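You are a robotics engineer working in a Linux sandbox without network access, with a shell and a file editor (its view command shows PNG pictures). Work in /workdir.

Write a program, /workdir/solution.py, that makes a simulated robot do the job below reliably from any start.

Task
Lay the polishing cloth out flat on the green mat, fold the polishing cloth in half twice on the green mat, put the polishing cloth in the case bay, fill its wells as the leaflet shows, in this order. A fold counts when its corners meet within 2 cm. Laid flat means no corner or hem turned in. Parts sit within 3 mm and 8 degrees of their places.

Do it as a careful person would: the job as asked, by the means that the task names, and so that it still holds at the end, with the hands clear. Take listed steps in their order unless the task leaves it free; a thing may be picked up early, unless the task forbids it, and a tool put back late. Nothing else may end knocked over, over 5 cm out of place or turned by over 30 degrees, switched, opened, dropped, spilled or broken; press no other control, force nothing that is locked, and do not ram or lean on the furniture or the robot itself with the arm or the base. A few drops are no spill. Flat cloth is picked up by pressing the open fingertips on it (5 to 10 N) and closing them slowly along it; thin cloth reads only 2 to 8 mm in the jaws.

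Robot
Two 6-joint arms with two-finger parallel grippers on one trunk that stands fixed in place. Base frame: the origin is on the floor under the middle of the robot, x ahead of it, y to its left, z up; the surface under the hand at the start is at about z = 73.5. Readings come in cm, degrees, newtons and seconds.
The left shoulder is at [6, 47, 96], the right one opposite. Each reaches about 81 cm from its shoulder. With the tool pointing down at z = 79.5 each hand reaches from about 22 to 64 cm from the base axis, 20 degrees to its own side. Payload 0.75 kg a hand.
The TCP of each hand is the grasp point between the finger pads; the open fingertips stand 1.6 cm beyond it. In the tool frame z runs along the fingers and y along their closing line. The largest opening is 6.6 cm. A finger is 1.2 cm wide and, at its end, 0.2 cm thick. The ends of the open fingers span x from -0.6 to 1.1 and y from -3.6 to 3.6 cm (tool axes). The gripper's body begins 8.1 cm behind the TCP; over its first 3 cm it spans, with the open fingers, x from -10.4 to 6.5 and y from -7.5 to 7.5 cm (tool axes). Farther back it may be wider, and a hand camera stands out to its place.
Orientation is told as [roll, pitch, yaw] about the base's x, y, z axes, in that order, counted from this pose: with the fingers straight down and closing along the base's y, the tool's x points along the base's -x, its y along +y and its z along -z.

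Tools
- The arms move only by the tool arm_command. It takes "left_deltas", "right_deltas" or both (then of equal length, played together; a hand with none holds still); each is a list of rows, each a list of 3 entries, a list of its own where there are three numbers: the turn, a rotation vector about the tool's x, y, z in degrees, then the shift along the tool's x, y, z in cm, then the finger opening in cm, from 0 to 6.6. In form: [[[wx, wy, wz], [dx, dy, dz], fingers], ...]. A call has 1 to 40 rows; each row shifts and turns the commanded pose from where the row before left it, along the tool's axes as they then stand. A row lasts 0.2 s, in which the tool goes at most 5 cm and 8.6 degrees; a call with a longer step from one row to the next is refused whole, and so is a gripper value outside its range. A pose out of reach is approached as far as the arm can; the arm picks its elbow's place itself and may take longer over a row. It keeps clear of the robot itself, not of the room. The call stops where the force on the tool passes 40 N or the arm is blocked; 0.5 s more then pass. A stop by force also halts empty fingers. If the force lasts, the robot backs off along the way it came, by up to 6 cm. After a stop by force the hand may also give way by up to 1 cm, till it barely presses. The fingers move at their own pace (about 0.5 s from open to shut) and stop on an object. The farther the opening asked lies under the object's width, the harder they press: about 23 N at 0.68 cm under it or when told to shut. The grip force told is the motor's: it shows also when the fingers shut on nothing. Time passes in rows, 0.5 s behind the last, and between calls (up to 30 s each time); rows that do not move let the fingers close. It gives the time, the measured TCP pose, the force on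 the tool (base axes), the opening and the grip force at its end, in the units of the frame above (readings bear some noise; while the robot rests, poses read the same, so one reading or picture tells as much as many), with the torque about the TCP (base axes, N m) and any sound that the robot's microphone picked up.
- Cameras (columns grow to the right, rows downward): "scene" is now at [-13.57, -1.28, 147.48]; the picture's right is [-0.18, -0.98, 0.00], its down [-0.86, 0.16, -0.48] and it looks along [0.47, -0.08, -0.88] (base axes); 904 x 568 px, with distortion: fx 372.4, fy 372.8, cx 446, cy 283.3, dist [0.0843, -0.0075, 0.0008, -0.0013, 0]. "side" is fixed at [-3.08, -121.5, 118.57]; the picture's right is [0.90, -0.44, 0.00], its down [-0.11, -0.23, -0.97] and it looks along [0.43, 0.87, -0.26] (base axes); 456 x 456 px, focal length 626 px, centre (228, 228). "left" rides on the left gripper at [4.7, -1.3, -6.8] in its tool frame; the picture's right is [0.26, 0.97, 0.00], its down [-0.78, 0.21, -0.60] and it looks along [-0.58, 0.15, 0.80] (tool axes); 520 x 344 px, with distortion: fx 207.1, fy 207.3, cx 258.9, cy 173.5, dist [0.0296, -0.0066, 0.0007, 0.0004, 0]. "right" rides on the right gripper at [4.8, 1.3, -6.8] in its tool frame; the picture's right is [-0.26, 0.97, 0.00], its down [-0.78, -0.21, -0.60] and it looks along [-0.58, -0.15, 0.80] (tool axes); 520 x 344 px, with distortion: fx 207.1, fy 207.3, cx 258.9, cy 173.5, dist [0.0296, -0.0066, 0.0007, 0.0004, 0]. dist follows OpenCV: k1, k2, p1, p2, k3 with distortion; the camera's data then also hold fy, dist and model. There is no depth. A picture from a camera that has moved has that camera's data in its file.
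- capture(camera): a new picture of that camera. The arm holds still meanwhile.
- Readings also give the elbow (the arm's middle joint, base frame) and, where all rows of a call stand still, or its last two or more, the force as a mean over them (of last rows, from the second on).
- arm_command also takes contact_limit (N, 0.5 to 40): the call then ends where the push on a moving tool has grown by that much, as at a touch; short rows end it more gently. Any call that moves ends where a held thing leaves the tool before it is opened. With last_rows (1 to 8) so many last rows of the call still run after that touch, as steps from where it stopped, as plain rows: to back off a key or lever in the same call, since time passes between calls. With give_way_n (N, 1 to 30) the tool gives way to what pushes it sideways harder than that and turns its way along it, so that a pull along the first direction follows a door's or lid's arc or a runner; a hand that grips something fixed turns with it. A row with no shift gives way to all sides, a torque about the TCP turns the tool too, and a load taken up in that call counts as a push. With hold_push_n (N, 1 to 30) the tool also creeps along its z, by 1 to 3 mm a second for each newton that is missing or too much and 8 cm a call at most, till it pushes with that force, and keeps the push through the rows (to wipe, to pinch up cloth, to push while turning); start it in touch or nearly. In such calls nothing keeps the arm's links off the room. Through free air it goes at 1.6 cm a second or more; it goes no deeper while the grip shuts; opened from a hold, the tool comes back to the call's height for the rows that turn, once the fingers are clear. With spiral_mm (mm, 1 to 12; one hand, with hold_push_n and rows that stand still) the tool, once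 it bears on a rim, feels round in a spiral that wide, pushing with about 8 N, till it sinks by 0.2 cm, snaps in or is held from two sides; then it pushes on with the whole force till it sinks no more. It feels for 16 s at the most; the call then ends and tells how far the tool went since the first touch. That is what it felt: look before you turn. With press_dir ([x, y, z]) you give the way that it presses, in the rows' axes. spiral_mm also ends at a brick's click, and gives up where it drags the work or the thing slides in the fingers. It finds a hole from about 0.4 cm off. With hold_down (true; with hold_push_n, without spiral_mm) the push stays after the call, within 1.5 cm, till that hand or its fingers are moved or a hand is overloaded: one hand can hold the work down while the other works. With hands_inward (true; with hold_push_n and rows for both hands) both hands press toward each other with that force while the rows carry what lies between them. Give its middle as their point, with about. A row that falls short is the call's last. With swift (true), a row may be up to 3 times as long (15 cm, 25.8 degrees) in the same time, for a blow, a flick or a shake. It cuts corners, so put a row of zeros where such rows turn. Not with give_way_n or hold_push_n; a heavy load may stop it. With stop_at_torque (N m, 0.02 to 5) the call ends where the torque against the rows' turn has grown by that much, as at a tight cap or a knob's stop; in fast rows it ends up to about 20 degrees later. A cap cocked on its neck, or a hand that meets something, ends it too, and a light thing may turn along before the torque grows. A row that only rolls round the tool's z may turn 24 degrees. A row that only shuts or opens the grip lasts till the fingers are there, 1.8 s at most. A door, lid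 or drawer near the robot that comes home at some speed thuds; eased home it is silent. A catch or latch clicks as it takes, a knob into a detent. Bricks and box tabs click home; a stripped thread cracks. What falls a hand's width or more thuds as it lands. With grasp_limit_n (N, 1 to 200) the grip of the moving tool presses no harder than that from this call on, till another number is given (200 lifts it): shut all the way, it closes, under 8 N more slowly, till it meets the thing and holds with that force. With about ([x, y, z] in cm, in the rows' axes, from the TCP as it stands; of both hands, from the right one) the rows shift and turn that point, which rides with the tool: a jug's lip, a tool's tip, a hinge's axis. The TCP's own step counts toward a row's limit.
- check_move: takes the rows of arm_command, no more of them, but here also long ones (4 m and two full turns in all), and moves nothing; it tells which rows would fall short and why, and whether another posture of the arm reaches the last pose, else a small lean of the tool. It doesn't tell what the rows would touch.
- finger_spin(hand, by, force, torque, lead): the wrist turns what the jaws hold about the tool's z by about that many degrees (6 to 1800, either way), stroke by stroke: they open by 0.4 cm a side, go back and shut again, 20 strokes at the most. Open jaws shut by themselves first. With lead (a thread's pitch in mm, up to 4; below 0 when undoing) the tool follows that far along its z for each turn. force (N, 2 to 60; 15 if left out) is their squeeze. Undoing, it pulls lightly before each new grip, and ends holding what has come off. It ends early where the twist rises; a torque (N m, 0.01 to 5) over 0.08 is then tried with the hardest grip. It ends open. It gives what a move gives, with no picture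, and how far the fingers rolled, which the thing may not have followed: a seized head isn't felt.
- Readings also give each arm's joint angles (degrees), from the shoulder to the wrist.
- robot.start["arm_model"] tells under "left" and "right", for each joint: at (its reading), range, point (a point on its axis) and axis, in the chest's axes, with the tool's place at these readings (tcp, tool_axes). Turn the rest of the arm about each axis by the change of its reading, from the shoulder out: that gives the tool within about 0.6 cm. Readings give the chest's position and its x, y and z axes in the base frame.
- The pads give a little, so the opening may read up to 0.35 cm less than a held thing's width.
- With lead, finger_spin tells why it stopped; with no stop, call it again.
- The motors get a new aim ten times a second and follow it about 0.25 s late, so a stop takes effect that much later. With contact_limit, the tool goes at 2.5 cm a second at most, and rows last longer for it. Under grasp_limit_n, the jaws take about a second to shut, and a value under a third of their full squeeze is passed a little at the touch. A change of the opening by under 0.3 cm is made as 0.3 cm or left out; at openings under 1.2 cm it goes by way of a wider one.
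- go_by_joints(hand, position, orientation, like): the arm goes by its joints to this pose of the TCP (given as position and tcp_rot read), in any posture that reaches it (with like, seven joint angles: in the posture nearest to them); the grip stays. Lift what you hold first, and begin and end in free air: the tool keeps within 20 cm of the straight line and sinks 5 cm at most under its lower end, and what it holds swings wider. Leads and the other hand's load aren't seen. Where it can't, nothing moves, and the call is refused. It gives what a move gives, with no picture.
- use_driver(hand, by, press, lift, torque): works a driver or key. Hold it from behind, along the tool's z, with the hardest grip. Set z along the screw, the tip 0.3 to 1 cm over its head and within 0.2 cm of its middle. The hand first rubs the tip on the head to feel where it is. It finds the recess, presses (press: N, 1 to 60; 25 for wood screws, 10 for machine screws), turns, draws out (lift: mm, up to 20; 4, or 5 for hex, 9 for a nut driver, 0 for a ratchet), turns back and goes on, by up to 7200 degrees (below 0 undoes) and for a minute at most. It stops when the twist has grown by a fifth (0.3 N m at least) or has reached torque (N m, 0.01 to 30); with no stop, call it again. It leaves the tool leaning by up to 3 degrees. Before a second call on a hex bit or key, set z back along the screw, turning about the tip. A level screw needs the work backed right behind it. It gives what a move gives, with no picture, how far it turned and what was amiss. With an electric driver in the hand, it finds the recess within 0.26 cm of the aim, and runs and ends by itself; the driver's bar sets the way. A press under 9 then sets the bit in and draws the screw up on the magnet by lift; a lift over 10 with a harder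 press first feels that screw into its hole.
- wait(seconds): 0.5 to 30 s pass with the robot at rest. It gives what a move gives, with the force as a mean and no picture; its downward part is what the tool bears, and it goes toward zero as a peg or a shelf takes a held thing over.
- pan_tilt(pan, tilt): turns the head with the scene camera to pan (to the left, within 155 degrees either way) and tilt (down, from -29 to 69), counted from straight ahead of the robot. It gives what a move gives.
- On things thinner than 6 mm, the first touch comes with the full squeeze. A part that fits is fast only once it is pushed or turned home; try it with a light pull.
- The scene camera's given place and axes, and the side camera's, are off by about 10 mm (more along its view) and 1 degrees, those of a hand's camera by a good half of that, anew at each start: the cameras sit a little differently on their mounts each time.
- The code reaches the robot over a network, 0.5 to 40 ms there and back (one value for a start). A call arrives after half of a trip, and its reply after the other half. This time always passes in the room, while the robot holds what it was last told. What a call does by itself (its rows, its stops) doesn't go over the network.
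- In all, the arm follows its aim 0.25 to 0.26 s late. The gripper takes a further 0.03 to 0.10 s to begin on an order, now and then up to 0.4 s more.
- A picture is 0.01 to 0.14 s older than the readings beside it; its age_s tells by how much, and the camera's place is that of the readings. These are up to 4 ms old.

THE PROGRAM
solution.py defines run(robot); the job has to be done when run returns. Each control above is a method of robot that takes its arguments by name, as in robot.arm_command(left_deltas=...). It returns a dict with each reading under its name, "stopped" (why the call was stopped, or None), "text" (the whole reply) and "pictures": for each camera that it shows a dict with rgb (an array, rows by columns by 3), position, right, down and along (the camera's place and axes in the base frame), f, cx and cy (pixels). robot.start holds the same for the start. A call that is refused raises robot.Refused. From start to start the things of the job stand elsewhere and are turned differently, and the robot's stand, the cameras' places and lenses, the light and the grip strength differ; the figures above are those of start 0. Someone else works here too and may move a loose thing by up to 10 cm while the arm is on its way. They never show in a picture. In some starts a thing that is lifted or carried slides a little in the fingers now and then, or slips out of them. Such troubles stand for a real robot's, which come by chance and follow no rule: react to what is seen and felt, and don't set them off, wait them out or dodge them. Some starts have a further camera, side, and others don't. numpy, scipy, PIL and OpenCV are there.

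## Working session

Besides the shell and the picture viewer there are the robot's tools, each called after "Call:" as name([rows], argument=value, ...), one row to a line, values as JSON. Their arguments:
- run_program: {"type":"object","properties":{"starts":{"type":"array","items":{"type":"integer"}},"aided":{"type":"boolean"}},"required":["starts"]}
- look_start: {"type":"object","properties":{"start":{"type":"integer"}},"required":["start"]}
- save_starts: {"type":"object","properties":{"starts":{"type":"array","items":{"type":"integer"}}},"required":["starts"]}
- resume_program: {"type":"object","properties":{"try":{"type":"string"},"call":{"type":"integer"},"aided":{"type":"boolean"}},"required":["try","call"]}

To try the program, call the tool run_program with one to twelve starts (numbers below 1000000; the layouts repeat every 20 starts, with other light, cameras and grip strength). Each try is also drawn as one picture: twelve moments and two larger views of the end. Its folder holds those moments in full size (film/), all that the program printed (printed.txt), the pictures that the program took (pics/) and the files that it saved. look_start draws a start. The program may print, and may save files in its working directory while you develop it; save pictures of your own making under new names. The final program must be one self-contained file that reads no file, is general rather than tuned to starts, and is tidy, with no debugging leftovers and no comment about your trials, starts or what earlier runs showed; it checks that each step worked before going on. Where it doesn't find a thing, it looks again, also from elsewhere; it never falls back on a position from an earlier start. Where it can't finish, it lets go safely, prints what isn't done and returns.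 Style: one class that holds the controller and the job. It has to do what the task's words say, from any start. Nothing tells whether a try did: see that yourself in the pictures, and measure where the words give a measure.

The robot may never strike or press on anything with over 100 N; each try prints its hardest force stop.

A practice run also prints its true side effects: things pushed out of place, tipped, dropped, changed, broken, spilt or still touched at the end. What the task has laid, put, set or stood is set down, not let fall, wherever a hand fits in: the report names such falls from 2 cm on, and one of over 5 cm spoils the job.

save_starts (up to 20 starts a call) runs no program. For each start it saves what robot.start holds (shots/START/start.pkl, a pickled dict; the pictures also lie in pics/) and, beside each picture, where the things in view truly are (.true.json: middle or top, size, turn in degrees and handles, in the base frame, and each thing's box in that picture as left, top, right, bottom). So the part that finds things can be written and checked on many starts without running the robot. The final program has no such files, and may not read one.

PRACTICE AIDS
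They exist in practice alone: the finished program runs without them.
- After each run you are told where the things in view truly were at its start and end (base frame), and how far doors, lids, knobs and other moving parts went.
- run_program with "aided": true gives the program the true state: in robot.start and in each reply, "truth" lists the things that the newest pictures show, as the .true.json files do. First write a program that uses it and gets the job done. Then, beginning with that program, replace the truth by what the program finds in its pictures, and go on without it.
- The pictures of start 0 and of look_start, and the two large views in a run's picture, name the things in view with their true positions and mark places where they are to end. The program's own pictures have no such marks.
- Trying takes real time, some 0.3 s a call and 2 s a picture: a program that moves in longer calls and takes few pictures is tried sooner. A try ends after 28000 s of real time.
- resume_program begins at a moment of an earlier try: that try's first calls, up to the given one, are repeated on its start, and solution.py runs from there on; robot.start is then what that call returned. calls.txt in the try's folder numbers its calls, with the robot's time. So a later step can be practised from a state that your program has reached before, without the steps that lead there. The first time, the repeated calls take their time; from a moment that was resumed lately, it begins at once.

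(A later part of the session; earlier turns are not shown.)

```bash
cd /workdir; ls; wc -l src/*.py dev.py; cat src/00_head.py; cat src/10_arms.py
```

```text
__pycache__
base.py
cm.py
cu.py
dev.py
dv.py
exp.py
fing.py
hm.py
ident.py
kin.py
lg.py
lg2.sh
mock.py
mont.py
pdata.py
pics
plan1.py
runs
shots
solution.py
sq.py
src
src_079
src_086
src_090
start0
tm.py
tmp
tw.py
v.sh
vis.py
vv.sh
vw.py
   161 src/00_head.py
   242 src/10_arms.py
   234 src/20_cams.py
   115 src/30_cloth_sight.py
   172 src/40_cloth_hand.py
   223 src/45_flat.py
   260 src/50_fold.py
   241 src/60_parts_sight.py
   159 src/70_parts.py
    58 src/90_job.py
   145 dev.py
  2010 total
"""Lay out and fold a polishing cloth, put it in its case and fill the case's wells.

Lengths are in cm and angles in degrees, in the robot's base frame. A pose is
(point, axes) of the middle between the fingertips, where it truly is.
"""
import re

import cv2
import numpy as np
from scipy.optimize import least_squares
from scipy.spatial.transform import Rotation

HANDS = ("left", "right")
SIDE = {"left": 1, "right": -1}
UP = np.array([0.0, 0.0, 1.0])
TOOL_DOWN = np.diag([-1.0, 1.0, -1.0])
TIP = np.array([0.4, 0.0, 1.6])     # the fingertips, from the TCP in tool axes
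UPPER_ARM, FOREARM, HAND = 30.6, 30.0, 20.0
OPEN = 6.6
BODY = np.array([                   # boxes round the gripper, in tool axes from the fingertips
    [[-3.4, -7.5, -10.1], [2.6, 7.5, -6.6]],
    [[-10.8, -2.5, -14.6], [2.6, 2.5, -9.7]],
    [[2.6, -3.5, -11.0], [6.3, 3.5, -7.9]],
    [[-4.5, -4.5, -23.0], [4.5, 4.5, -10.0]]])
BODY_CORNERS = np.array([[box[i, 0], box[j, 1], box[k, 2]] for box in BODY for i, j, k in np.ndindex(2, 2, 2)])

TABLE_Z = 73.5
MAT_Z = 73.7
TRAVEL_Z = 88.0                     # fingertips at this height clear all that stands on the table
TABLE_EDGE = 24.0                   # from the mat's middle toward the robot
MAT = 37.0                          # side of the green mat
CLOTH = 30.0                        # side of the cloth
CASE_Z = 75.7                       # top of the case's block of wells
FLOOR_Z = 73.9                      # floor of the wells and the bay
WELL_DEPTH = 1.68                   # below the chamfer
BAY = np.array([0.0, 5.0, 0.0])     # the bay's middle, in the case's axes

# The parts in the leaflet's order. well: x, y and radius in the case's axes; grip: the fingertips' height
# over the foot; bands: (bottom, top, radius, colour) from the foot up; rings: (height, radius, half the arc)
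# of the edges that the camera of the holding hand sees.
PARTS = {
    "dust blower": {
        "well": (7.2, -12.1, 1.27), "grip": 3.5,
        "bands": ((0, 3.4, 1.2, "red"), (3.4, 5.7, 1.8, "red"), (5.7, 8.8, 0.3, None)),
        "rings": ((0, 1.18, 40), (6.8, 0.33, 110), (8.8, 0.17, 180))},
    "lens spray": {
        "well": (7.2, -7.1, 1.47), "grip": 3.6,
        "bands": ((0, 2.8, 1.4, None), (2.8, 6.4, 1.4, "cool"), (6.4, 8.8, 0.9, "blue")),
        "rings": ((0, 1.4, 70), (2.37, 1.41, 70), (5.0, 1.41, 60), (6.26, 0.94, 80), (8.8, 0.8, 180))},
    "dusting brush": {
        "well": (1.82, -12.1, 1.02), "grip": 2.8,
        "bands": ((0, 4.0, 0.95, "dark"), (4.0, 5.3, 0.8, None), (5.3, 7.2, 0.95, "brown")),
        "rings": ((0, 0.95, 70), (4.1, 0.8, 70), (5.3, 0.74, 70), (7.2, 0.68, 180))},
    "swab tube": {
        "well": (1.82, -7.1, 1.17), "grip": 4.2,
        "bands": ((0, 2.2, 1.1, None), (2.2, 4.9, 1.1, "dark"), (4.9, 6.5, 1.1, None), (6.5, 7.6, 1.15, "yellow")),
        "rings": ((0, 1.1, 70), (2.53, 1.11, 70), (5.1, 1.11, 60), (6.35, 1.16, 60), (7.55, 1.17, 180))},
    "grease pot": {
        "well": (-2.58, -9.6, 1.88), "grip": 2.1,
        "bands": ((0, 2.6, 1.78, None), (2.6, 3.6, 1.85, "slate")),
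        "rings": ((0, 1.8, 60), (2.6, 1.86, 60), (3.6, 1.85, 180))},
    "green filter": {
        "well": (-7.2, -12.1, 1.69), "grip": 1.9,
        "bands": ((0, 3.2, 1.6, "green"),), "rings": ((0, 1.6, 60), (3.2, 1.6, 180))},
    "red filter": {
        "well": (-7.2, -7.1, 1.69), "grip": 1.9,
        "bands": ((0, 3.2, 1.6, "red"),), "rings": ((0, 1.6, 60), (3.2, 1.6, 180))}}


def vec(*values):
    return np.array(values, float)


def norm(v):
    return np.linalg.norm(v, axis=-1)


def unit(v):
    return v / np.maximum(norm(v), 1e-9)[..., None]


def turn(rotvec):
    return Rotation.from_rotvec(rotvec, degrees=True).as_matrix()


def rotvec(matrix):
    return Rotation.from_matrix(matrix).as_rotvec(degrees=True)


def heading(v):
    return np.degrees(np.arctan2(v[1], v[0]))


def toward(angle):
    return vec(np.cos(np.radians(angle)), np.sin(np.radians(angle)), 0)


def wrap(angle, period=360.0):
    return (angle + period / 2) % period - period / 2


def above(value, limit, width):
    """A soft test: 0 well under the limit, 1 well over it."""
    return np.clip((value - limit) / width + 0.5, 0, 1)


def at_height(point, z):
    return vec(point[0], point[1], z)


def grid(half_x, half_y, step):
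    """Level offsets round the origin."""
    x, y = np.meshgrid(*(np.arange(-half, half + step / 2, step) for half in (half_x, half_y)))
    return np.stack([x.ravel(), y.ravel(), np.zeros(x.size)], -1)


def yaw_of(axes):
    """The yaw of a tool once it is stood upright the shortest way."""
    upright = turn(unit(np.cross(axes[:, 2], -UP)) * lean_of(axes)) @ axes
    return heading(-upright[:, 0])


def lean_of(axes):
    return np.degrees(np.arccos(np.clip(-axes[2, 2], -1, 1)))


def tool_axes(yaw, lean=0.0):
    """Fingers down, leaning forward along yaw, closing level and across it."""
    return turn(UP * yaw) @ turn(vec(0, -lean, 0)) @ TOOL_DOWN


class Job:
    """The controller and the job."""

    def __init__(self, robot):
        self.robot = robot
        self.reading = robot.start
        self.shoulder = {h: np.add(robot.start["arm_model"][h]["point"][1], robot.start["chest position"])
                         for h in HANDS}
        self.command = {h: self.read_tcp(h) for h in HANDS}
        self.opening = {h: OPEN for h in HANDS}
        self.arm_errors = {h: [] for h in HANDS}
        self.told_mount, self.mount = {}, {}
        for h in HANDS:
            camera = self.camera_of(robot.start["pictures"][h])
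            point, axes = self.command[h]
            self.told_mount[h] = (axes.T @ (camera["at"] - point) - TIP, axes.T @ camera["axes"])
            self.mount[h] = self.told_mount[h]
        self.gains = {name: np.ones(3) for name in HANDS + ("scene",)}
        self.head_error = np.zeros(6)
        self.mat, self.mat_axes = None, np.eye(3)
        self.grip_turn = {h: 0 for h in HANDS}
        self.grip_doubt = {h: np.inf for h in HANDS}
        self.let_go_at, self.drawn_by = [], []
        self.fold_heading = 0
        self.held, self.lean = None, 0
        self.case, self.case_axes = None, np.eye(3)
        self.places = {}
        self.seated = []
        self.done = []

    # ------------------------------------------------------------------ arms

    def read_tcp(self, hand):
        angles = self.reading[hand + "_tcp_rot"]
        axes = Rotation.from_euler("xyz", angles, degrees=True).as_matrix() @ TOOL_DOWN
        return np.array(self.reading[hand + "_position"], float), axes

    def arm_plane(self, hand, point, axes):
        """The turn into the arm's upright plane, and a key for how near two postures are."""
        wrist = point - HAND * axes[:, 2]
        return turn(UP * heading(wrist - self.shoulder[hand])), np.r_[point, wrist]

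    def arm_error(self, hand, point, axes):
        """Shift and turn from a read pose to the true one, smoothed over all sightings but the last."""
        if not self.arm_errors[hand]:
            return np.zeros(3), np.eye(3)
        plane, key = self.arm_plane(hand, point, axes)
        keys, errors = (np.array(column) for column in zip(*self.arm_errors[hand][-40:]))

        def likeness(a):
            return 4 + np.exp(-(norm(a - keys) / 45) ** 2) + 0.05 * np.exp(-(norm(a - keys) / 20) ** 2)

        noise = np.diag([0.1] * (len(keys) - 1) + [0.001])
        error = likeness(key) @ np.linalg.solve(likeness(keys[:, None]) + noise, errors)
        return plane @ error[:3], turn(plane @ error[3:])

    def note_arm_error(self, hand, read, true):
        plane, key = self.arm_plane(hand, *read)
        error = np.r_[plane.T @ (true[0] - read[0]), plane.T @ rotvec(true[1] @ read[1].T)]
        self.arm_errors[hand].append((key, error))

    def true_pose(self, hand, point, axes):
        shift, rotation = self.arm_error(hand, point, axes)
        return point + shift, rotation @ axes

    def tcp_for(self, hand, point, axes):
        read = point, axes
        for _ in range(3):
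            shift, rotation = self.arm_error(hand, *read)
            read = point - shift, rotation.T @ axes
        return read[0] - read[1] @ TIP, read[1]

    def pose(self, hand):
        """Where the fingertips are."""
        point, axes = self.read_tcp(hand)
        return self.true_pose(hand, point + axes @ TIP, axes)

    def aim(self, hand):
        """Where the fingertips are told to be."""
        point, axes = self.command[hand]
        return self.true_pose(hand, point + axes @ TIP, axes)

    def reaches(self, hand, point, axes, margin=2.4):
        """Whether the arm gets there, margin within its limits and with the gripper's body over the table."""
        if max(point[2], MAT_Z) + (BODY_CORNERS @ axes[2]).min() < MAT_Z + 0.3:
            return False
        shift, rotation = self.arm_error(hand, point, axes)
        axes = rotation.T @ axes
        wrist = point - shift - axes @ TIP - HAND * axes[:, 2] - self.shoulder[hand]
        span, out = norm(wrist), norm(wrist[:2])
        if not 16 < span < UPPER_ARM + FOREARM - margin:
            return False
        rise = np.arctan2(out, wrist[2]) - np.arccos((UPPER_ARM ** 2 + span ** 2 - FOREARM ** 2)
                                                     / (2 * UPPER_ARM * span))
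        elbow = UPPER_ARM * (toward(heading(wrist)) * np.sin(rise) + UP * np.cos(rise))
        forearm = unit(wrist - elbow)
        bent_down = np.cross(forearm, axes[:, 2]) @ toward(heading(wrist) + 90)
        return np.degrees(rise) < 81.3 - margin and bent_down > 0.3 and forearm @ axes[:, 2] > -0.5

    @staticmethod
    def gripper_boxes(opening):
        fingers = np.array([[[-half, opening / 2, top], [half, opening / 2 + thick, top + 1.65]]
                            for half, thick, top in ((1.1, 0.9, -1.65), (1.6, 1.6, -3.3), (2.1, 2.3, -4.95), (2.6, 3, -6.6))])
        return np.concatenate([BODY, fingers])

    def off_gripper(self, points, pose, opening):
        """How far each of the points is from a gripper in this pose."""
        boxes, local = self.gripper_boxes(opening), (points - pose[0]) @ pose[1]
        local[:, 1] = np.abs(local[:, 1])
        return norm(np.maximum(np.maximum(boxes[:, :1] - local, local - boxes[:, 1:]), 0)).min(0)

    def clearance(self, point, axes, opening=OPEN, ignore=()):
        """How far the gripper stays from the parts and, unless it works on one of them (ignore), the case."""
        balls = [np.r_[foot + axis * z, radius] for name, (foot, axis) in self.places.items() if name not in ignore
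                 for low, high, radius, _ in PARTS[name]["bands"] for z in np.linspace(low + radius / 3, high - radius / 3, 3)]
        if self.case is not None and not ignore:
            balls += [np.r_[self.in_case(x, 14, CASE_Z - 0.8), 1] for x in np.arange(-9, 9.1, 1.2)]
        if not balls:
            return np.inf
        balls = np.array(balls)
        return (self.off_gripper(balls[:, :3], (point, axes), opening) - balls[:, 3]).min()

    def hands_apart(self, left, right):
        """How far the two grippers stay from each other in these poses."""
        shares = np.stack(np.meshgrid(*[np.linspace(0, 1, 5)] * 3), -1).reshape(-1, 1, 3)
        points = (BODY[:, 0] + shares * (BODY[:, 1] - BODY[:, 0])).reshape(-1, 3)
        return min(self.off_gripper(a[0] + points @ a[1].T, b, 4).min() for a, b in ((left, right), (right, left)))

    def bearing(self, hand, point):
        return heading(point - self.shoulder[hand])

    def leaning(self, hand, point, yaw=None, wish=0):
        """Tool axes with this yaw that lean away from the shoulder as near to the wish as the reach allows."""
        out = self.bearing(hand, point)
        for lean in np.r_[np.arange(wish, 85, 2), np.arange(wish - 2, -1, -2)]:
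            axes = turn(toward(out - 90) * lean) @ tool_axes(out if yaw is None else yaw)
            if self.reaches(hand, point, axes):
                return axes
        return None

    def route(self, ways, step=4.0):
        """Rows of TCP poses through the waypoints; each is {hand: (point, axes, opening)}."""
        now = {h: self.command[h] + (self.opening[h],) for way in ways for h in way}
        rows = {h: [] for h in now}
        for way in ways:
            goal = dict(now)
            for h, (point, axes, opening) in way.items():
                pose = now[h][:2] if point is None else self.tcp_for(h, point, axes)
                goal[h] = pose + (now[h][2] if opening is None else opening,)
            turns = {h: rotvec(now[h][1].T @ goal[h][1]) for h in now}
            count = max(max(norm(goal[h][0] - now[h][0]) / step, norm(turns[h]) / 8.3) for h in now)
            count = max(1, int(np.ceil(count)))
            for h in now:
                rows[h] += [(now[h][0] + (goal[h][0] - now[h][0]) * f, now[h][1] @ turn(turns[h] * f), goal[h][2])
                            for f in np.arange(1, count + 1) / count]
            now = goal
        return rows

    def play(self, rows, **options):
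        """Send the rows; False if the robot stopped on the way."""
        for first in range(0, len(next(iter(rows.values()))), 40):
            passed, deltas = {}, {}
            for h in rows:
                passed[h] = [self.command[h] + (self.opening[h],)] + rows[h][first:first + 40]
                deltas[h + "_deltas"] = [[rotvec(a[1].T @ b[1]).tolist(), (a[1].T @ (b[0] - a[0])).tolist(),
                                          float(b[2])] for a, b in zip(passed[h], passed[h][1:])]
            lags = {h: self.command[h][0] - self.read_tcp(h)[0] for h in rows}
            self.reading = self.robot.arm_command(**deltas, **options)
            short = [line for line in self.reading["text"].splitlines() if "short by" in line]
            stop = self.reading["stopped"] or "".join(short)
            for h in rows:
                point, axes, self.opening[h] = passed[h][-1]
                self.command[h] = (point, axes)
                if stop:
                    self.resume_after_stop(h, passed[h], stop, lags[h])
            if stop:
                return False
        return True

    def resume_after_stop(self, hand, passed, stop, lag):
        """After a stop the command lies on the rows' line, as far as the tool got."""
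        found = re.search(r"row (\d+)", stop)
        row = min(int(found.group(1)), len(passed) - 1) if found else len(passed) - 1
        self.opening[hand] = passed[row][2]
        point, axes = self.read_tcp(hand)
        if "now the measured one" in stop and (hand in stop or "hand)" not in stop):
            self.command[hand] = (point, axes)
            return
        best = np.inf
        for a, b in zip(passed[:row], passed[1:row + 1]):
            for f in np.linspace(0, 1, 11):
                pose = (a[0] + (b[0] - a[0]) * f, a[1] @ turn(rotvec(a[1].T @ b[1]) * f))
                miss = norm(pose[0] - point) + 0.05 * norm(rotvec(pose[1].T @ axes))
                if miss < best:
                    best, self.command[hand] = miss, pose
        if best > 2.5 or hand + " hand out of reach" in stop:
            self.command[hand] = (point + lag, axes)

    def move(self, hand, point, axes=None, opening=None, step=4.0, rest=0, **options):
        axes = self.aim(hand)[1] if axes is None else axes
        ways = [{hand: (point, axes, opening)}] + [{hand: (None, None, None)}] * rest
        return self.play(self.route(ways, step), **options)

    def steer(self, goals, **options):
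        """One step to {hand: (point, axes)} that also makes up for how far the hand trails."""
        way = {}
        for h, (point, axes) in goals.items():
            (at, turned), (aim, aimed) = self.pose(h), self.aim(h)
            lag, twist = aim - at, rotvec(aimed @ turned.T)
            way[h] = (point + lag / max(1, norm(lag) / 2.5), turn(twist / max(1, norm(twist) / 7)) @ axes, None)
        return self.play(self.route([way], 1.5), **options)

    def station(self, hand, point=None, axes=None):
        """A pose, by default the present aim, as (point, yaw, least lean) with the yaw as the wrist counts it."""
        if point is None:
            point, axes = self.aim(hand)
        out = self.bearing(hand, point)
        return point, out + wrap(yaw_of(axes) - out), lean_of(axes)

    def ways_along(self, stations, step=4.6):
        """Waypoints through a list of {hand: station} that lean as the reach needs; None if out of reach."""
        ways = []
        for start, end in zip(stations, stations[1:]):
            count = int(max(max(norm(end[h][0] - start[h][0]) / step, abs(end[h][1] - start[h][1]) / 24) for h in end)) + 1
            for f in np.arange(1, count + 1) / count:
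                ways.append({})
                for h in end:
                    point, yaw, least = (u + (v - u) * f for u, v in zip(start[h], end[h]))
                    ways[-1][h] = (point, self.leaning(h, point, yaw, least), None)
                    if ways[-1][h][1] is None:
                        return None
        return ways

    def room_along(self, stations):
        """The least clearance on the way through these stations; far below zero if they are out of reach."""
        ways = self.ways_along(stations[:1] + stations)
        return -99 if ways is None else min(self.clearance(*way[h][:2], 3) for way in ways for h in way)

    def carry(self, stations, step=2.5, **options):
        """Take the hands together from where they are through a list of {hand: station}."""
        ways = self.ways_along([{h: self.station(h) for h in stations[0]}] + stations, step)
        return ways is not None and self.play(self.route(ways, 4.95), **options)

    def approach(self, poses, opening):
        """Go over everything on the table to {hand: (point, axes)}."""
        start = {h: self.station(h) for h in poses}
        end = {h: self.station(h, *poses[h]) for h in poses}
        stations = [start]
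        if any(norm((end[h][0] - start[h][0])[:2]) > 6 or abs(end[h][1] - start[h][1]) > 30 for h in poses):
            stations += [{h: (at_height(p, max(p[2], TRAVEL_Z)), yaw, lean) for h, (p, yaw, lean) in place.items()}
                         for place in (start, end)]
        ways = (self.ways_along(stations) or []) + [{h: poses[h] + (None,) for h in poses}]
        ways = [{h: way[h][:2] + (opening,) for h in way} for way in ways]
        return self.play(self.route(ways + [{h: (None, None, None) for h in poses}], 4.8))

    def grip(self, openings, **options):
        """Work the fingers through {hand: openings} with the arms still."""
        count = max(len(o) for o in openings.values())
        return self.play({h: [self.command[h] + (o[min(i, len(o) - 1)],) for i in range(count)]
                          for h, o in openings.items()}, **options)

    def parking(self, hand):
        return self.shoulder[hand] + vec(18, 0, 8), tool_axes(-10 * SIDE[hand])

    def park(self, *hands):
        """Raise the hands, then draw them back beside the shoulders."""
        hands, opening = hands or HANDS, None if self.held else OPEN
        if not self.approach({h: self.parking(h) for h in hands}, opening):
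            for h in 2 * hands[::-1]:
                point = self.pose(h)[0]
                self.move(h, point + UP * 2 - toward(self.bearing(h, point)) * 6 * (point[2] > TABLE_Z + 1.5))
                self.approach({h: self.parking(h)}, opening)
```

```bash
cd /workdir; cat src/20_cams.py src/30_cloth_sight.py
```

```text
    # --------------------------------------------------------------- cameras

    @staticmethod
    def camera_of(picture):
        u, _, v = np.linalg.svd(np.array([picture["right"], picture["down"], picture["along"]], float).T)
        lens = np.array([[picture["f"], 0, picture["cx"]], [0, picture.get("fy", picture["f"]), picture["cy"]],
                         [0, 0, 1.0]])
        return {"at": np.array(picture["position"], float), "axes": u @ v, "lens": lens,
                "dist": np.array(picture.get("dist", np.zeros(5)), float),
                "rgb": np.asarray(picture["rgb"], np.float32)}

    @staticmethod
    def moved(camera, change):
        return dict(camera, at=camera["at"] + change[:3], axes=turn(change[3:6]) @ camera["axes"])

    @staticmethod
    def project(camera, points):
        local = (points - camera["at"]) @ camera["axes"]
        depth = np.maximum(local[..., 2], 1e-3)
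        x, y = local[..., 0] / depth, local[..., 1] / depth
        k1, k2, p1, p2 = camera["dist"][:4]
        r2 = np.minimum(x * x + y * y, 4)
        scale = 1 + k1 * r2 + k2 * r2 * r2
        plane = np.stack([x * scale + 2 * p1 * x * y + p2 * (r2 + 2 * x * x),
                          y * scale + 2 * p2 * x * y + p1 * (r2 + 2 * y * y)], -1)
        return plane * np.diag(camera["lens"])[:2] + camera["lens"][:2, 2]

    @staticmethod
    def on_plane(camera, pixels, z):
        flat = cv2.undistortPoints(np.array(pixels, float).reshape(-1, 1, 2), camera["lens"], camera["dist"])
        rays = np.c_[flat[:, 0], np.ones(len(flat))] @ camera["axes"].T
        return camera["at"] + rays * ((z - camera["at"][2]) / rays[:, 2])[:, None]

    @staticmethod
    def sample(image, pixels):
        pixels = np.clip(pixels, -9, 9999).astype(np.float32)
        return cv2.remap(image, pixels[..., 0], pixels[..., 1], cv2.INTER_LINEAR, borderValue=0)

    @staticmethod
    def chroma(rgb):
        """Log ratios of red and of blue to green."""
        log = np.log(rgb + 4)
        return log[..., 0] - log[..., 1], log[..., 2] - log[..., 1]

    def look(self, name):
        """A new picture with the best known pose of its camera."""
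        camera = self.camera_of(self.robot.capture(camera=name)["pictures"][name])
        camera["rgb"] *= self.gains[name].astype(np.float32)
        camera["name"] = name
        if name == "scene":
            return self.moved(camera, self.head_error)
        offset, axes = self.told_mount[name]
        tool = camera["axes"] @ axes.T
        camera["read"] = (camera["at"] - tool @ offset, tool)
        return self.mounted(camera, self.true_pose(name, *camera["read"]))

    def mounted(self, camera, pose):
        offset, axes = self.mount[camera["name"]]
        return dict(camera, at=pose[0] + pose[1] @ offset, axes=pose[1] @ axes)

    def pose_behind(self, camera):
        """The pose of the hand that carries this camera."""
        offset, axes = self.mount[camera["name"]]
        tool = camera["axes"] @ axes.T
        return camera["at"] - tool @ offset, tool

    def edge_hits(self, camera, points, outward, width, strength):
        """Search across model edges, width pixels to each side.

        strength(inside, outside) rates the colours on both sides of a place.
        Gives the best pixels, the edges' normals in the picture and the ratings.
        """
        pixels = self.project(camera, points)
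        normals = unit(self.project(camera, points + outward * 1e-2) - pixels)
        steps = np.arange(-width - 2, width + 2.01, 0.25)
        lines = pixels[:, None] + normals[:, None] * steps[None, :, None]
        colours = self.sample(cv2.GaussianBlur(camera["rgb"], (0, 0), 0.7), lines)
        rating = strength(colours[:, :-16], colours[:, 16:]) * (colours.sum(-1).min(1) > 0)[:, None]
        peak = rating * np.abs(colours[:, 11:-5] - colours[:, 5:-11]).sum(-1)
        rows, best = np.arange(len(points)), peak.argmax(1)
        return lines[rows, best + 8], normals, rating[rows, best]

    def fit_camera(self, camera, edges, widths, spread):
        """Correct a camera's pose on known edges: a list of (points, along, outward, strength).

        spread tells how far each of the six numbers may be off, 0 for none.
        Gives the change, and for each point whether it was seen in its place.
        """
        points, along = (np.concatenate([edge[i] for edge in edges]) for i in (0, 1))
        change, seen = np.zeros(6), np.zeros(len(points), bool)
        for width in widths:
            guess = self.moved(camera, change)
            found = [self.edge_hits(guess, p, out, width, strength) for p, _, out, strength in edges]
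            hits, _, rating = (np.concatenate(column) for column in zip(*found))
            good = rating > 0
            if good.sum() < 12:
                return change, np.zeros(len(points), bool)
            tangent = unit(self.project(guess, points + along * 1e-2) - self.project(guess, points))
            across = tangent[:, ::-1] * vec(1, -1)

            def misses(x):
                return ((self.project(self.moved(camera, x), points) - hits) * across).sum(1)

            def costs(x, scale):
                off = misses(x * spread)[good] / max(scale, 0.5)
                return np.r_[np.sign(off) * np.sqrt(np.log1p(off ** 2)), x / 2]

            for scale in (width / 3, width / 8):
                change = spread * least_squares(costs, change / np.maximum(spread, 1e-9), args=(scale,), max_nfev=15).x
            seen = good & (np.abs(misses(change)) < 1.2)
        return change, seen

    # ----------------------------------------------------------- calibration

    @staticmethod
    def finger_edges(opening):
        """Points on the fingertips' outline as the hand's camera sees it, with tangents and normals."""
        points, along, outward = [], [], []
        for side in (1, -1):
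            front, back = vec(0.486, opening / 2, 0), vec(-0.486, opening / 2 - 0.01, -0.02)
            rim = front + vec(0, 0.19, 0)
            for a, b, out in ((front, back, vec(0, -1, 0)), (rim, rim + vec(0.62, 1.27, -3), vec(1, 0, 0.2)),
                              (back, back + vec(-1.09, 0.31, -3), vec(-0.3, -1, 0))):
                mirror = vec(1, side, 1)
                points += [(a + (b - a) * f) * mirror for f in np.linspace(0.15, 0.85, 8)]
                along += [(b - a) * mirror] * 8
                outward += [out * mirror] * 8
        return np.array(points), np.array(along), np.array(outward)

    def calibrate_mount(self, camera):
        """Find where a hand's camera sits from its view of the open fingers."""
        hand = camera["name"]
        view = dict(camera, at=self.told_mount[hand][0], axes=self.told_mount[hand][1])
        points, along, outward = self.finger_edges(self.reading[hand + "_opening"])
        normals = unit(self.project(view, points + outward * 1e-2) - self.project(view, points))
        light = cv2.GaussianBlur(np.log(view["rgb"][..., 1] + 25), (0, 0), 2)
        axis = np.arange(-2.2, 2.21, 0.17)
        shifts = np.stack(np.meshgrid(axis, axis, axis), -1).reshape(-1, 3)
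        pixels = self.project(view, points[None] - shifts[:, None])
        contrast = self.sample(light, pixels + 3 * normals) - self.sample(light, pixels - 3 * normals)
        view["at"] = view["at"] + shifts[np.clip(contrast, 0, 0.6).mean(1).argmax()]

        def brighter(inside, outside):
            return 1.0 * (outside[..., 1] > 1.25 * inside[..., 1] + 4)

        change, seen = self.fit_camera(view, [(points, along, outward, brighter)], (6, 3, 2),
                                       vec(1, 1, 1, 0.2, 0.2, 0.2))
        if seen.mean() < 0.7:
            return False
        view = self.moved(view, change)
        self.mount[hand] = (view["at"], view["axes"])
        return True

    def on_mat(self, x, y, z=MAT_Z):
        return at_height(self.mat + self.mat_axes @ vec(x, y, 0), z)

    def mat_edges(self):
        def green_to_wood(inside, outside):
            red, blue = self.chroma(outside)
            return 1.0 * ((self.chroma(inside)[0] < -0.22) & (inside[..., 1] > 35) & (red > -0.14) & (red < 0.26)
                          & (blue < -0.06) & (outside[..., 0] > 1.35 * inside[..., 0]))

        edges = []
        for angle in (0, 90, 180, 270):
            out, along = self.mat_axes @ toward(angle), self.mat_axes @ toward(angle + 90)
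            points = self.mat + out * MAT / 2 + along * np.linspace(-17.5, 17.5, 30)[:, None]
            edges.append((points, np.tile(along, (30, 1)), np.tile(out, (30, 1)), green_to_wood))
        return edges

    def fit_to_mat(self, camera, widths, spread):
        """The change that puts the camera right by the mat's edges, or None if too few show."""
        change, seen = self.fit_camera(camera, self.mat_edges(), widths, spread)
        sides = np.sort(seen.reshape(4, -1).sum(1))
        return change if sides[1] >= 7 and sides.sum() >= 45 else None

    def balance_colours(self, camera):
        """Set a camera's gains so that the mat has its known colour."""
        grid = np.array([[self.on_mat(x, y) for x in range(-16, 17, 2)] for y in range(-16, 17, 2)])
        colours = self.sample(camera["rgb"], self.project(camera, grid)).reshape(-1, 3)
        colours = colours[(self.chroma(colours)[0] < -0.25) & (colours[:, 1] > 55)]
        if len(colours) > 30:
            gains = vec(71, 114, 94) / np.median(colours, 0)
            self.gains[camera["name"]] = self.gains[camera["name"]] * gains / gains[1]

    def find_mat(self, camera):
        red, _ = self.chroma(cv2.GaussianBlur(camera["rgb"], (0, 0), 1.2))
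        green = (red < -0.27) & (camera["rgb"][..., 1] > camera["rgb"][..., 2]) & (camera["rgb"][..., 1] > 45)
        green = cv2.morphologyEx(green.astype(np.uint8), cv2.MORPH_OPEN, np.ones((3, 3), np.uint8))
        outlines = cv2.findContours(green, cv2.RETR_EXTERNAL, cv2.CHAIN_APPROX_NONE)[0]
        for outline in sorted(outlines, key=cv2.contourArea, reverse=True)[:3]:
            points = self.on_plane(camera, outline[:, 0], MAT_Z)[:, :2].astype(np.float32)
            centre, size, angle = cv2.minAreaRect(points)
            if max(abs(s - MAT) for s in size) < 4:
                self.mat, self.mat_axes = at_height(centre, MAT_Z), turn(UP * wrap(angle, 90))
                return True
        return False

    def calibrate_head(self):
        """Find the mat and set the scene camera right by it."""
        for pan, tilt in ((0, 48), (15, 44), (-15, 52)):
            self.reading = self.robot.pan_tilt(pan=pan, tilt=tilt)
            camera = self.look("scene")
            if self.find_mat(camera):
                change = self.fit_to_mat(camera, (6, 3, 2), vec(1, 1, 1, 0.7, 0.7, 1.5))
                if change is not None:
                    self.head_error = change
                    self.balance_colours(self.moved(camera, change))
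                    return True
        return False

    def calibrate_arm(self, hand):
        """Look at the mat from two places to learn the camera's mount and the arm's error."""
        side = SIDE[hand]
        mounted = False
        for x, y, z, yaw in ((-12, 9, 25, -30), (3, 15, 25, -90), (-13, 12, 20, -60), (-8, 14, 30, -45)):
            point = self.on_mat(x, y * side, TABLE_Z + z)
            axes = self.leaning(hand, point, yaw * side)
            if axes is None:
                continue
            self.move(hand, point, axes, OPEN, 4.8, rest=2)
            camera = self.look(hand)
            mounted = mounted or self.calibrate_mount(camera)
            camera = self.mounted(camera, self.true_pose(hand, *camera["read"]))
            change = self.fit_to_mat(camera, (26, 12, 5, 2), vec(1, 1, 0.7, 3, 3, 3)) if mounted else None
            if change is not None:
                camera = self.moved(camera, change)
                self.note_arm_error(hand, camera["read"], self.pose_behind(camera))
                if len(self.arm_errors[hand]) == 1:
                    self.balance_colours(camera)
                else:
                    break
        self.park(hand)
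        return bool(self.arm_errors[hand])


    # ------------------------------------------------------ seeing the cloth

    def behind_fingers(self, camera):
        """The pixels of a hand's picture that its fingers cover."""
        point, axes = self.pose_behind(camera)
        gap = self.reading[camera["name"] + "_opening"] / 2
        shape = np.array([[x, gap + y, z] for xs, ys, z in (((-0.6, 0.6), (-0.1, 0.3), 0.1), ((-2.4, 1.7), (0, 2.4), -5))
                          for x in xs for y in ys])
        covered = np.zeros(camera["rgb"].shape[:2], np.uint8)
        for side in (1, -1):
            pixels = self.project(camera, point + (shape * vec(1, side, 1)) @ axes.T)
            cv2.fillConvexPoly(covered, cv2.convexHull(np.clip(pixels, -999, 1999).astype(np.int32)), 1)
        return covered

    def cloth_outline(self, camera, centre=None, z=MAT_Z + 0.1):
        """The cloth's outline from above, anticlockwise in steps of 0.2, and which of it is in plain view.

        With a centre, only the part near it. None if no cloth shows.
        """
        if centre is None:
            cell, (x, y) = 0.125, np.meshgrid(np.arange(-30, 32, 0.125), np.arange(-24, 52, 0.125))
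        else:
            middle = (centre - self.mat) @ self.mat_axes
            cell, (x, y) = 0.06, np.meshgrid(*(middle[i] + np.arange(-11, 11, 0.06) for i in (0, 1)))
        ground = np.stack([x, y, np.full_like(x, z - MAT_Z)], -1) @ self.mat_axes.T + self.mat
        pixels = self.project(camera, ground)
        rgb = cv2.GaussianBlur(self.sample(camera["rgb"], pixels), (0, 0), 1)
        plain = 1 - (self.behind_fingers(camera) if camera["name"] in HANDS else 0 * camera["rgb"][..., 0])
        plain = (self.sample(plain.astype(np.float32), pixels) > 0.99).astype(np.uint8)
        red, blue = self.chroma(rgb)
        over_mat = np.maximum(abs(x), abs(y)) < MAT / 2 - 0.6
        mask = np.where(over_mat, (red > 0.06) & (rgb[..., 0] > 35), (red > 0.29) & (red - blue > 0.62)) & plain
        mask = cv2.morphologyEx(mask, cv2.MORPH_CLOSE, np.ones((5, 5), np.uint8))
        outlines = cv2.findContours(mask, cv2.RETR_EXTERNAL, cv2.CHAIN_APPROX_NONE)[0]
        outline = max(outlines, key=cv2.contourArea, default=None)
        if outline is None or cv2.contourArea(outline) * cell ** 2 < (60 if centre is None else 6):
            return None
        if cv2.contourArea(outline, oriented=True) < 0:
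            outline = outline[::-1]
        cells = outline[:, 0, 1], outline[:, 0, 0]
        plain = cv2.erode(plain, np.ones((7, 7), np.uint8), borderValue=0)[cells]
        points = sum(np.roll(ground[cells], shift, 0) for shift in (-2, -1, 0, 1, 2)) / 5
        length = np.r_[0, np.cumsum(norm(np.roll(points, -1, 0) - points))]
        stations = np.arange(0, length[-1], 0.2)
        points = np.stack([np.interp(stations, length[:-1], points[:, i]) for i in range(3)], -1)
        return points, np.interp(stations, length[:-1], plain) > 0.9

    @staticmethod
    def corners_of(outline):
        """The outline's corners: tip, inward heading, angle, blunt (tip to outline) and both straight runs."""
        points, plain = outline
        ahead, behind = (unit(np.roll(points, shift, 0) - points) for shift in (-12, 12))
        sharp = np.where(np.cross(ahead, behind)[:, 2] > 0, (ahead * behind).sum(1), -1)
        peaks = sharp >= np.max([np.roll(sharp, shift) for shift in range(-10, 11)], 0)
        corners = []
        for i in np.flatnonzero(peaks & (sharp > -0.75) & plain):
            lines = []
            for way in (1, -1):
                run = (i + way * np.arange(4, 160)) % len(points)
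                near = points[run[:15]][plain[run[:15]]]
                if len(near) < 7:
                    break
                along = np.linalg.svd(near - near.mean(0))[2][0]
                along = along * np.sign(along @ (near[-1] - near[0]))
                off = np.abs(np.cross(along, points[run] - near.mean(0))[:, 2])
                bent = np.flatnonzero(off > 0.25 + 0.016 * np.arange(len(run)))
                lines.append((near.mean(0), along, 0.2 * (4 + (bent[0] if len(bent) else len(run)))))
            if len(lines) < 2 or abs(np.cross(lines[0][1], lines[1][1])[2]) < 0.3:
                continue
            (a, u, run_ahead), (b, v, run_behind) = lines
            tip = a + u * np.cross(b - a, v)[2] / np.cross(u, v)[2]
            blunt = norm(points - tip).min()
            corners.append({"tip": tip if blunt < 0.8 else points[i], "yaw": heading(u + v), "blunt": blunt,
                            "angle": np.degrees(np.arccos(u @ v)), "runs": (run_ahead, run_behind)})
        return corners

    @staticmethod
    def corner_doubt(corner):
        """How unlike a true corner of the cloth this is; under 1 it is a good one."""
        return (abs(corner["angle"] - 88) / 25 + max(0, corner["blunt"] - 0.3) / 0.4
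                + max(0, 6 - min(corner["runs"])) / 4 + max(0, 12 - max(corner["runs"])) / 20)

    def see_cloth(self):
        """The cloth's outline, corners (the best first), area and enclosing box; None if it does not show."""
        self.park()
        outline = self.cloth_outline(self.look("scene"))
        if outline is None:
            return None
        flat = outline[0][:, :2].astype(np.float32)
        box = cv2.minAreaRect(flat)
        return {"outline": outline[0], "corners": sorted(self.corners_of(outline), key=self.corner_doubt),
                "area": cv2.contourArea(flat), "sides": sorted(box[1]),
                "box": np.array([at_height(p, MAT_Z) for p in cv2.boxPoints(box)])}

    def box_corner(self, sight, way):
        """The cloth's corner that lies farthest along the heading way; its doubt is high if it is amiss."""
        ideal = max(sight["box"], key=lambda p: p @ toward(way))
        corner = min(sight["corners"], key=lambda c: norm(c["tip"] - ideal), default=None)
        if corner is None or norm(corner["tip"] - ideal) > 4:
            return {"tip": ideal, "yaw": way + 180, "blunt": 4, "angle": 90, "runs": (0, 0)}
        return corner

    def overhang(self, sight):
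        return np.abs((sight["outline"] - self.mat) @ self.mat_axes)[:, :2].max() - MAT / 2

    def corner_from_hand(self, hand, corner):
        """The same corner as the hand's camera shows it, or None."""
        outline = self.cloth_outline(self.look_placed(hand), corner["tip"])

        def unlike(other):
            return norm(other["tip"] - corner["tip"]) / 3 + abs(wrap(other["yaw"] - corner["yaw"])) / 60

        best = min(self.corners_of(outline) if outline else [], key=unlike, default=None)
        return best if best and unlike(best) < 1.3 else None
```

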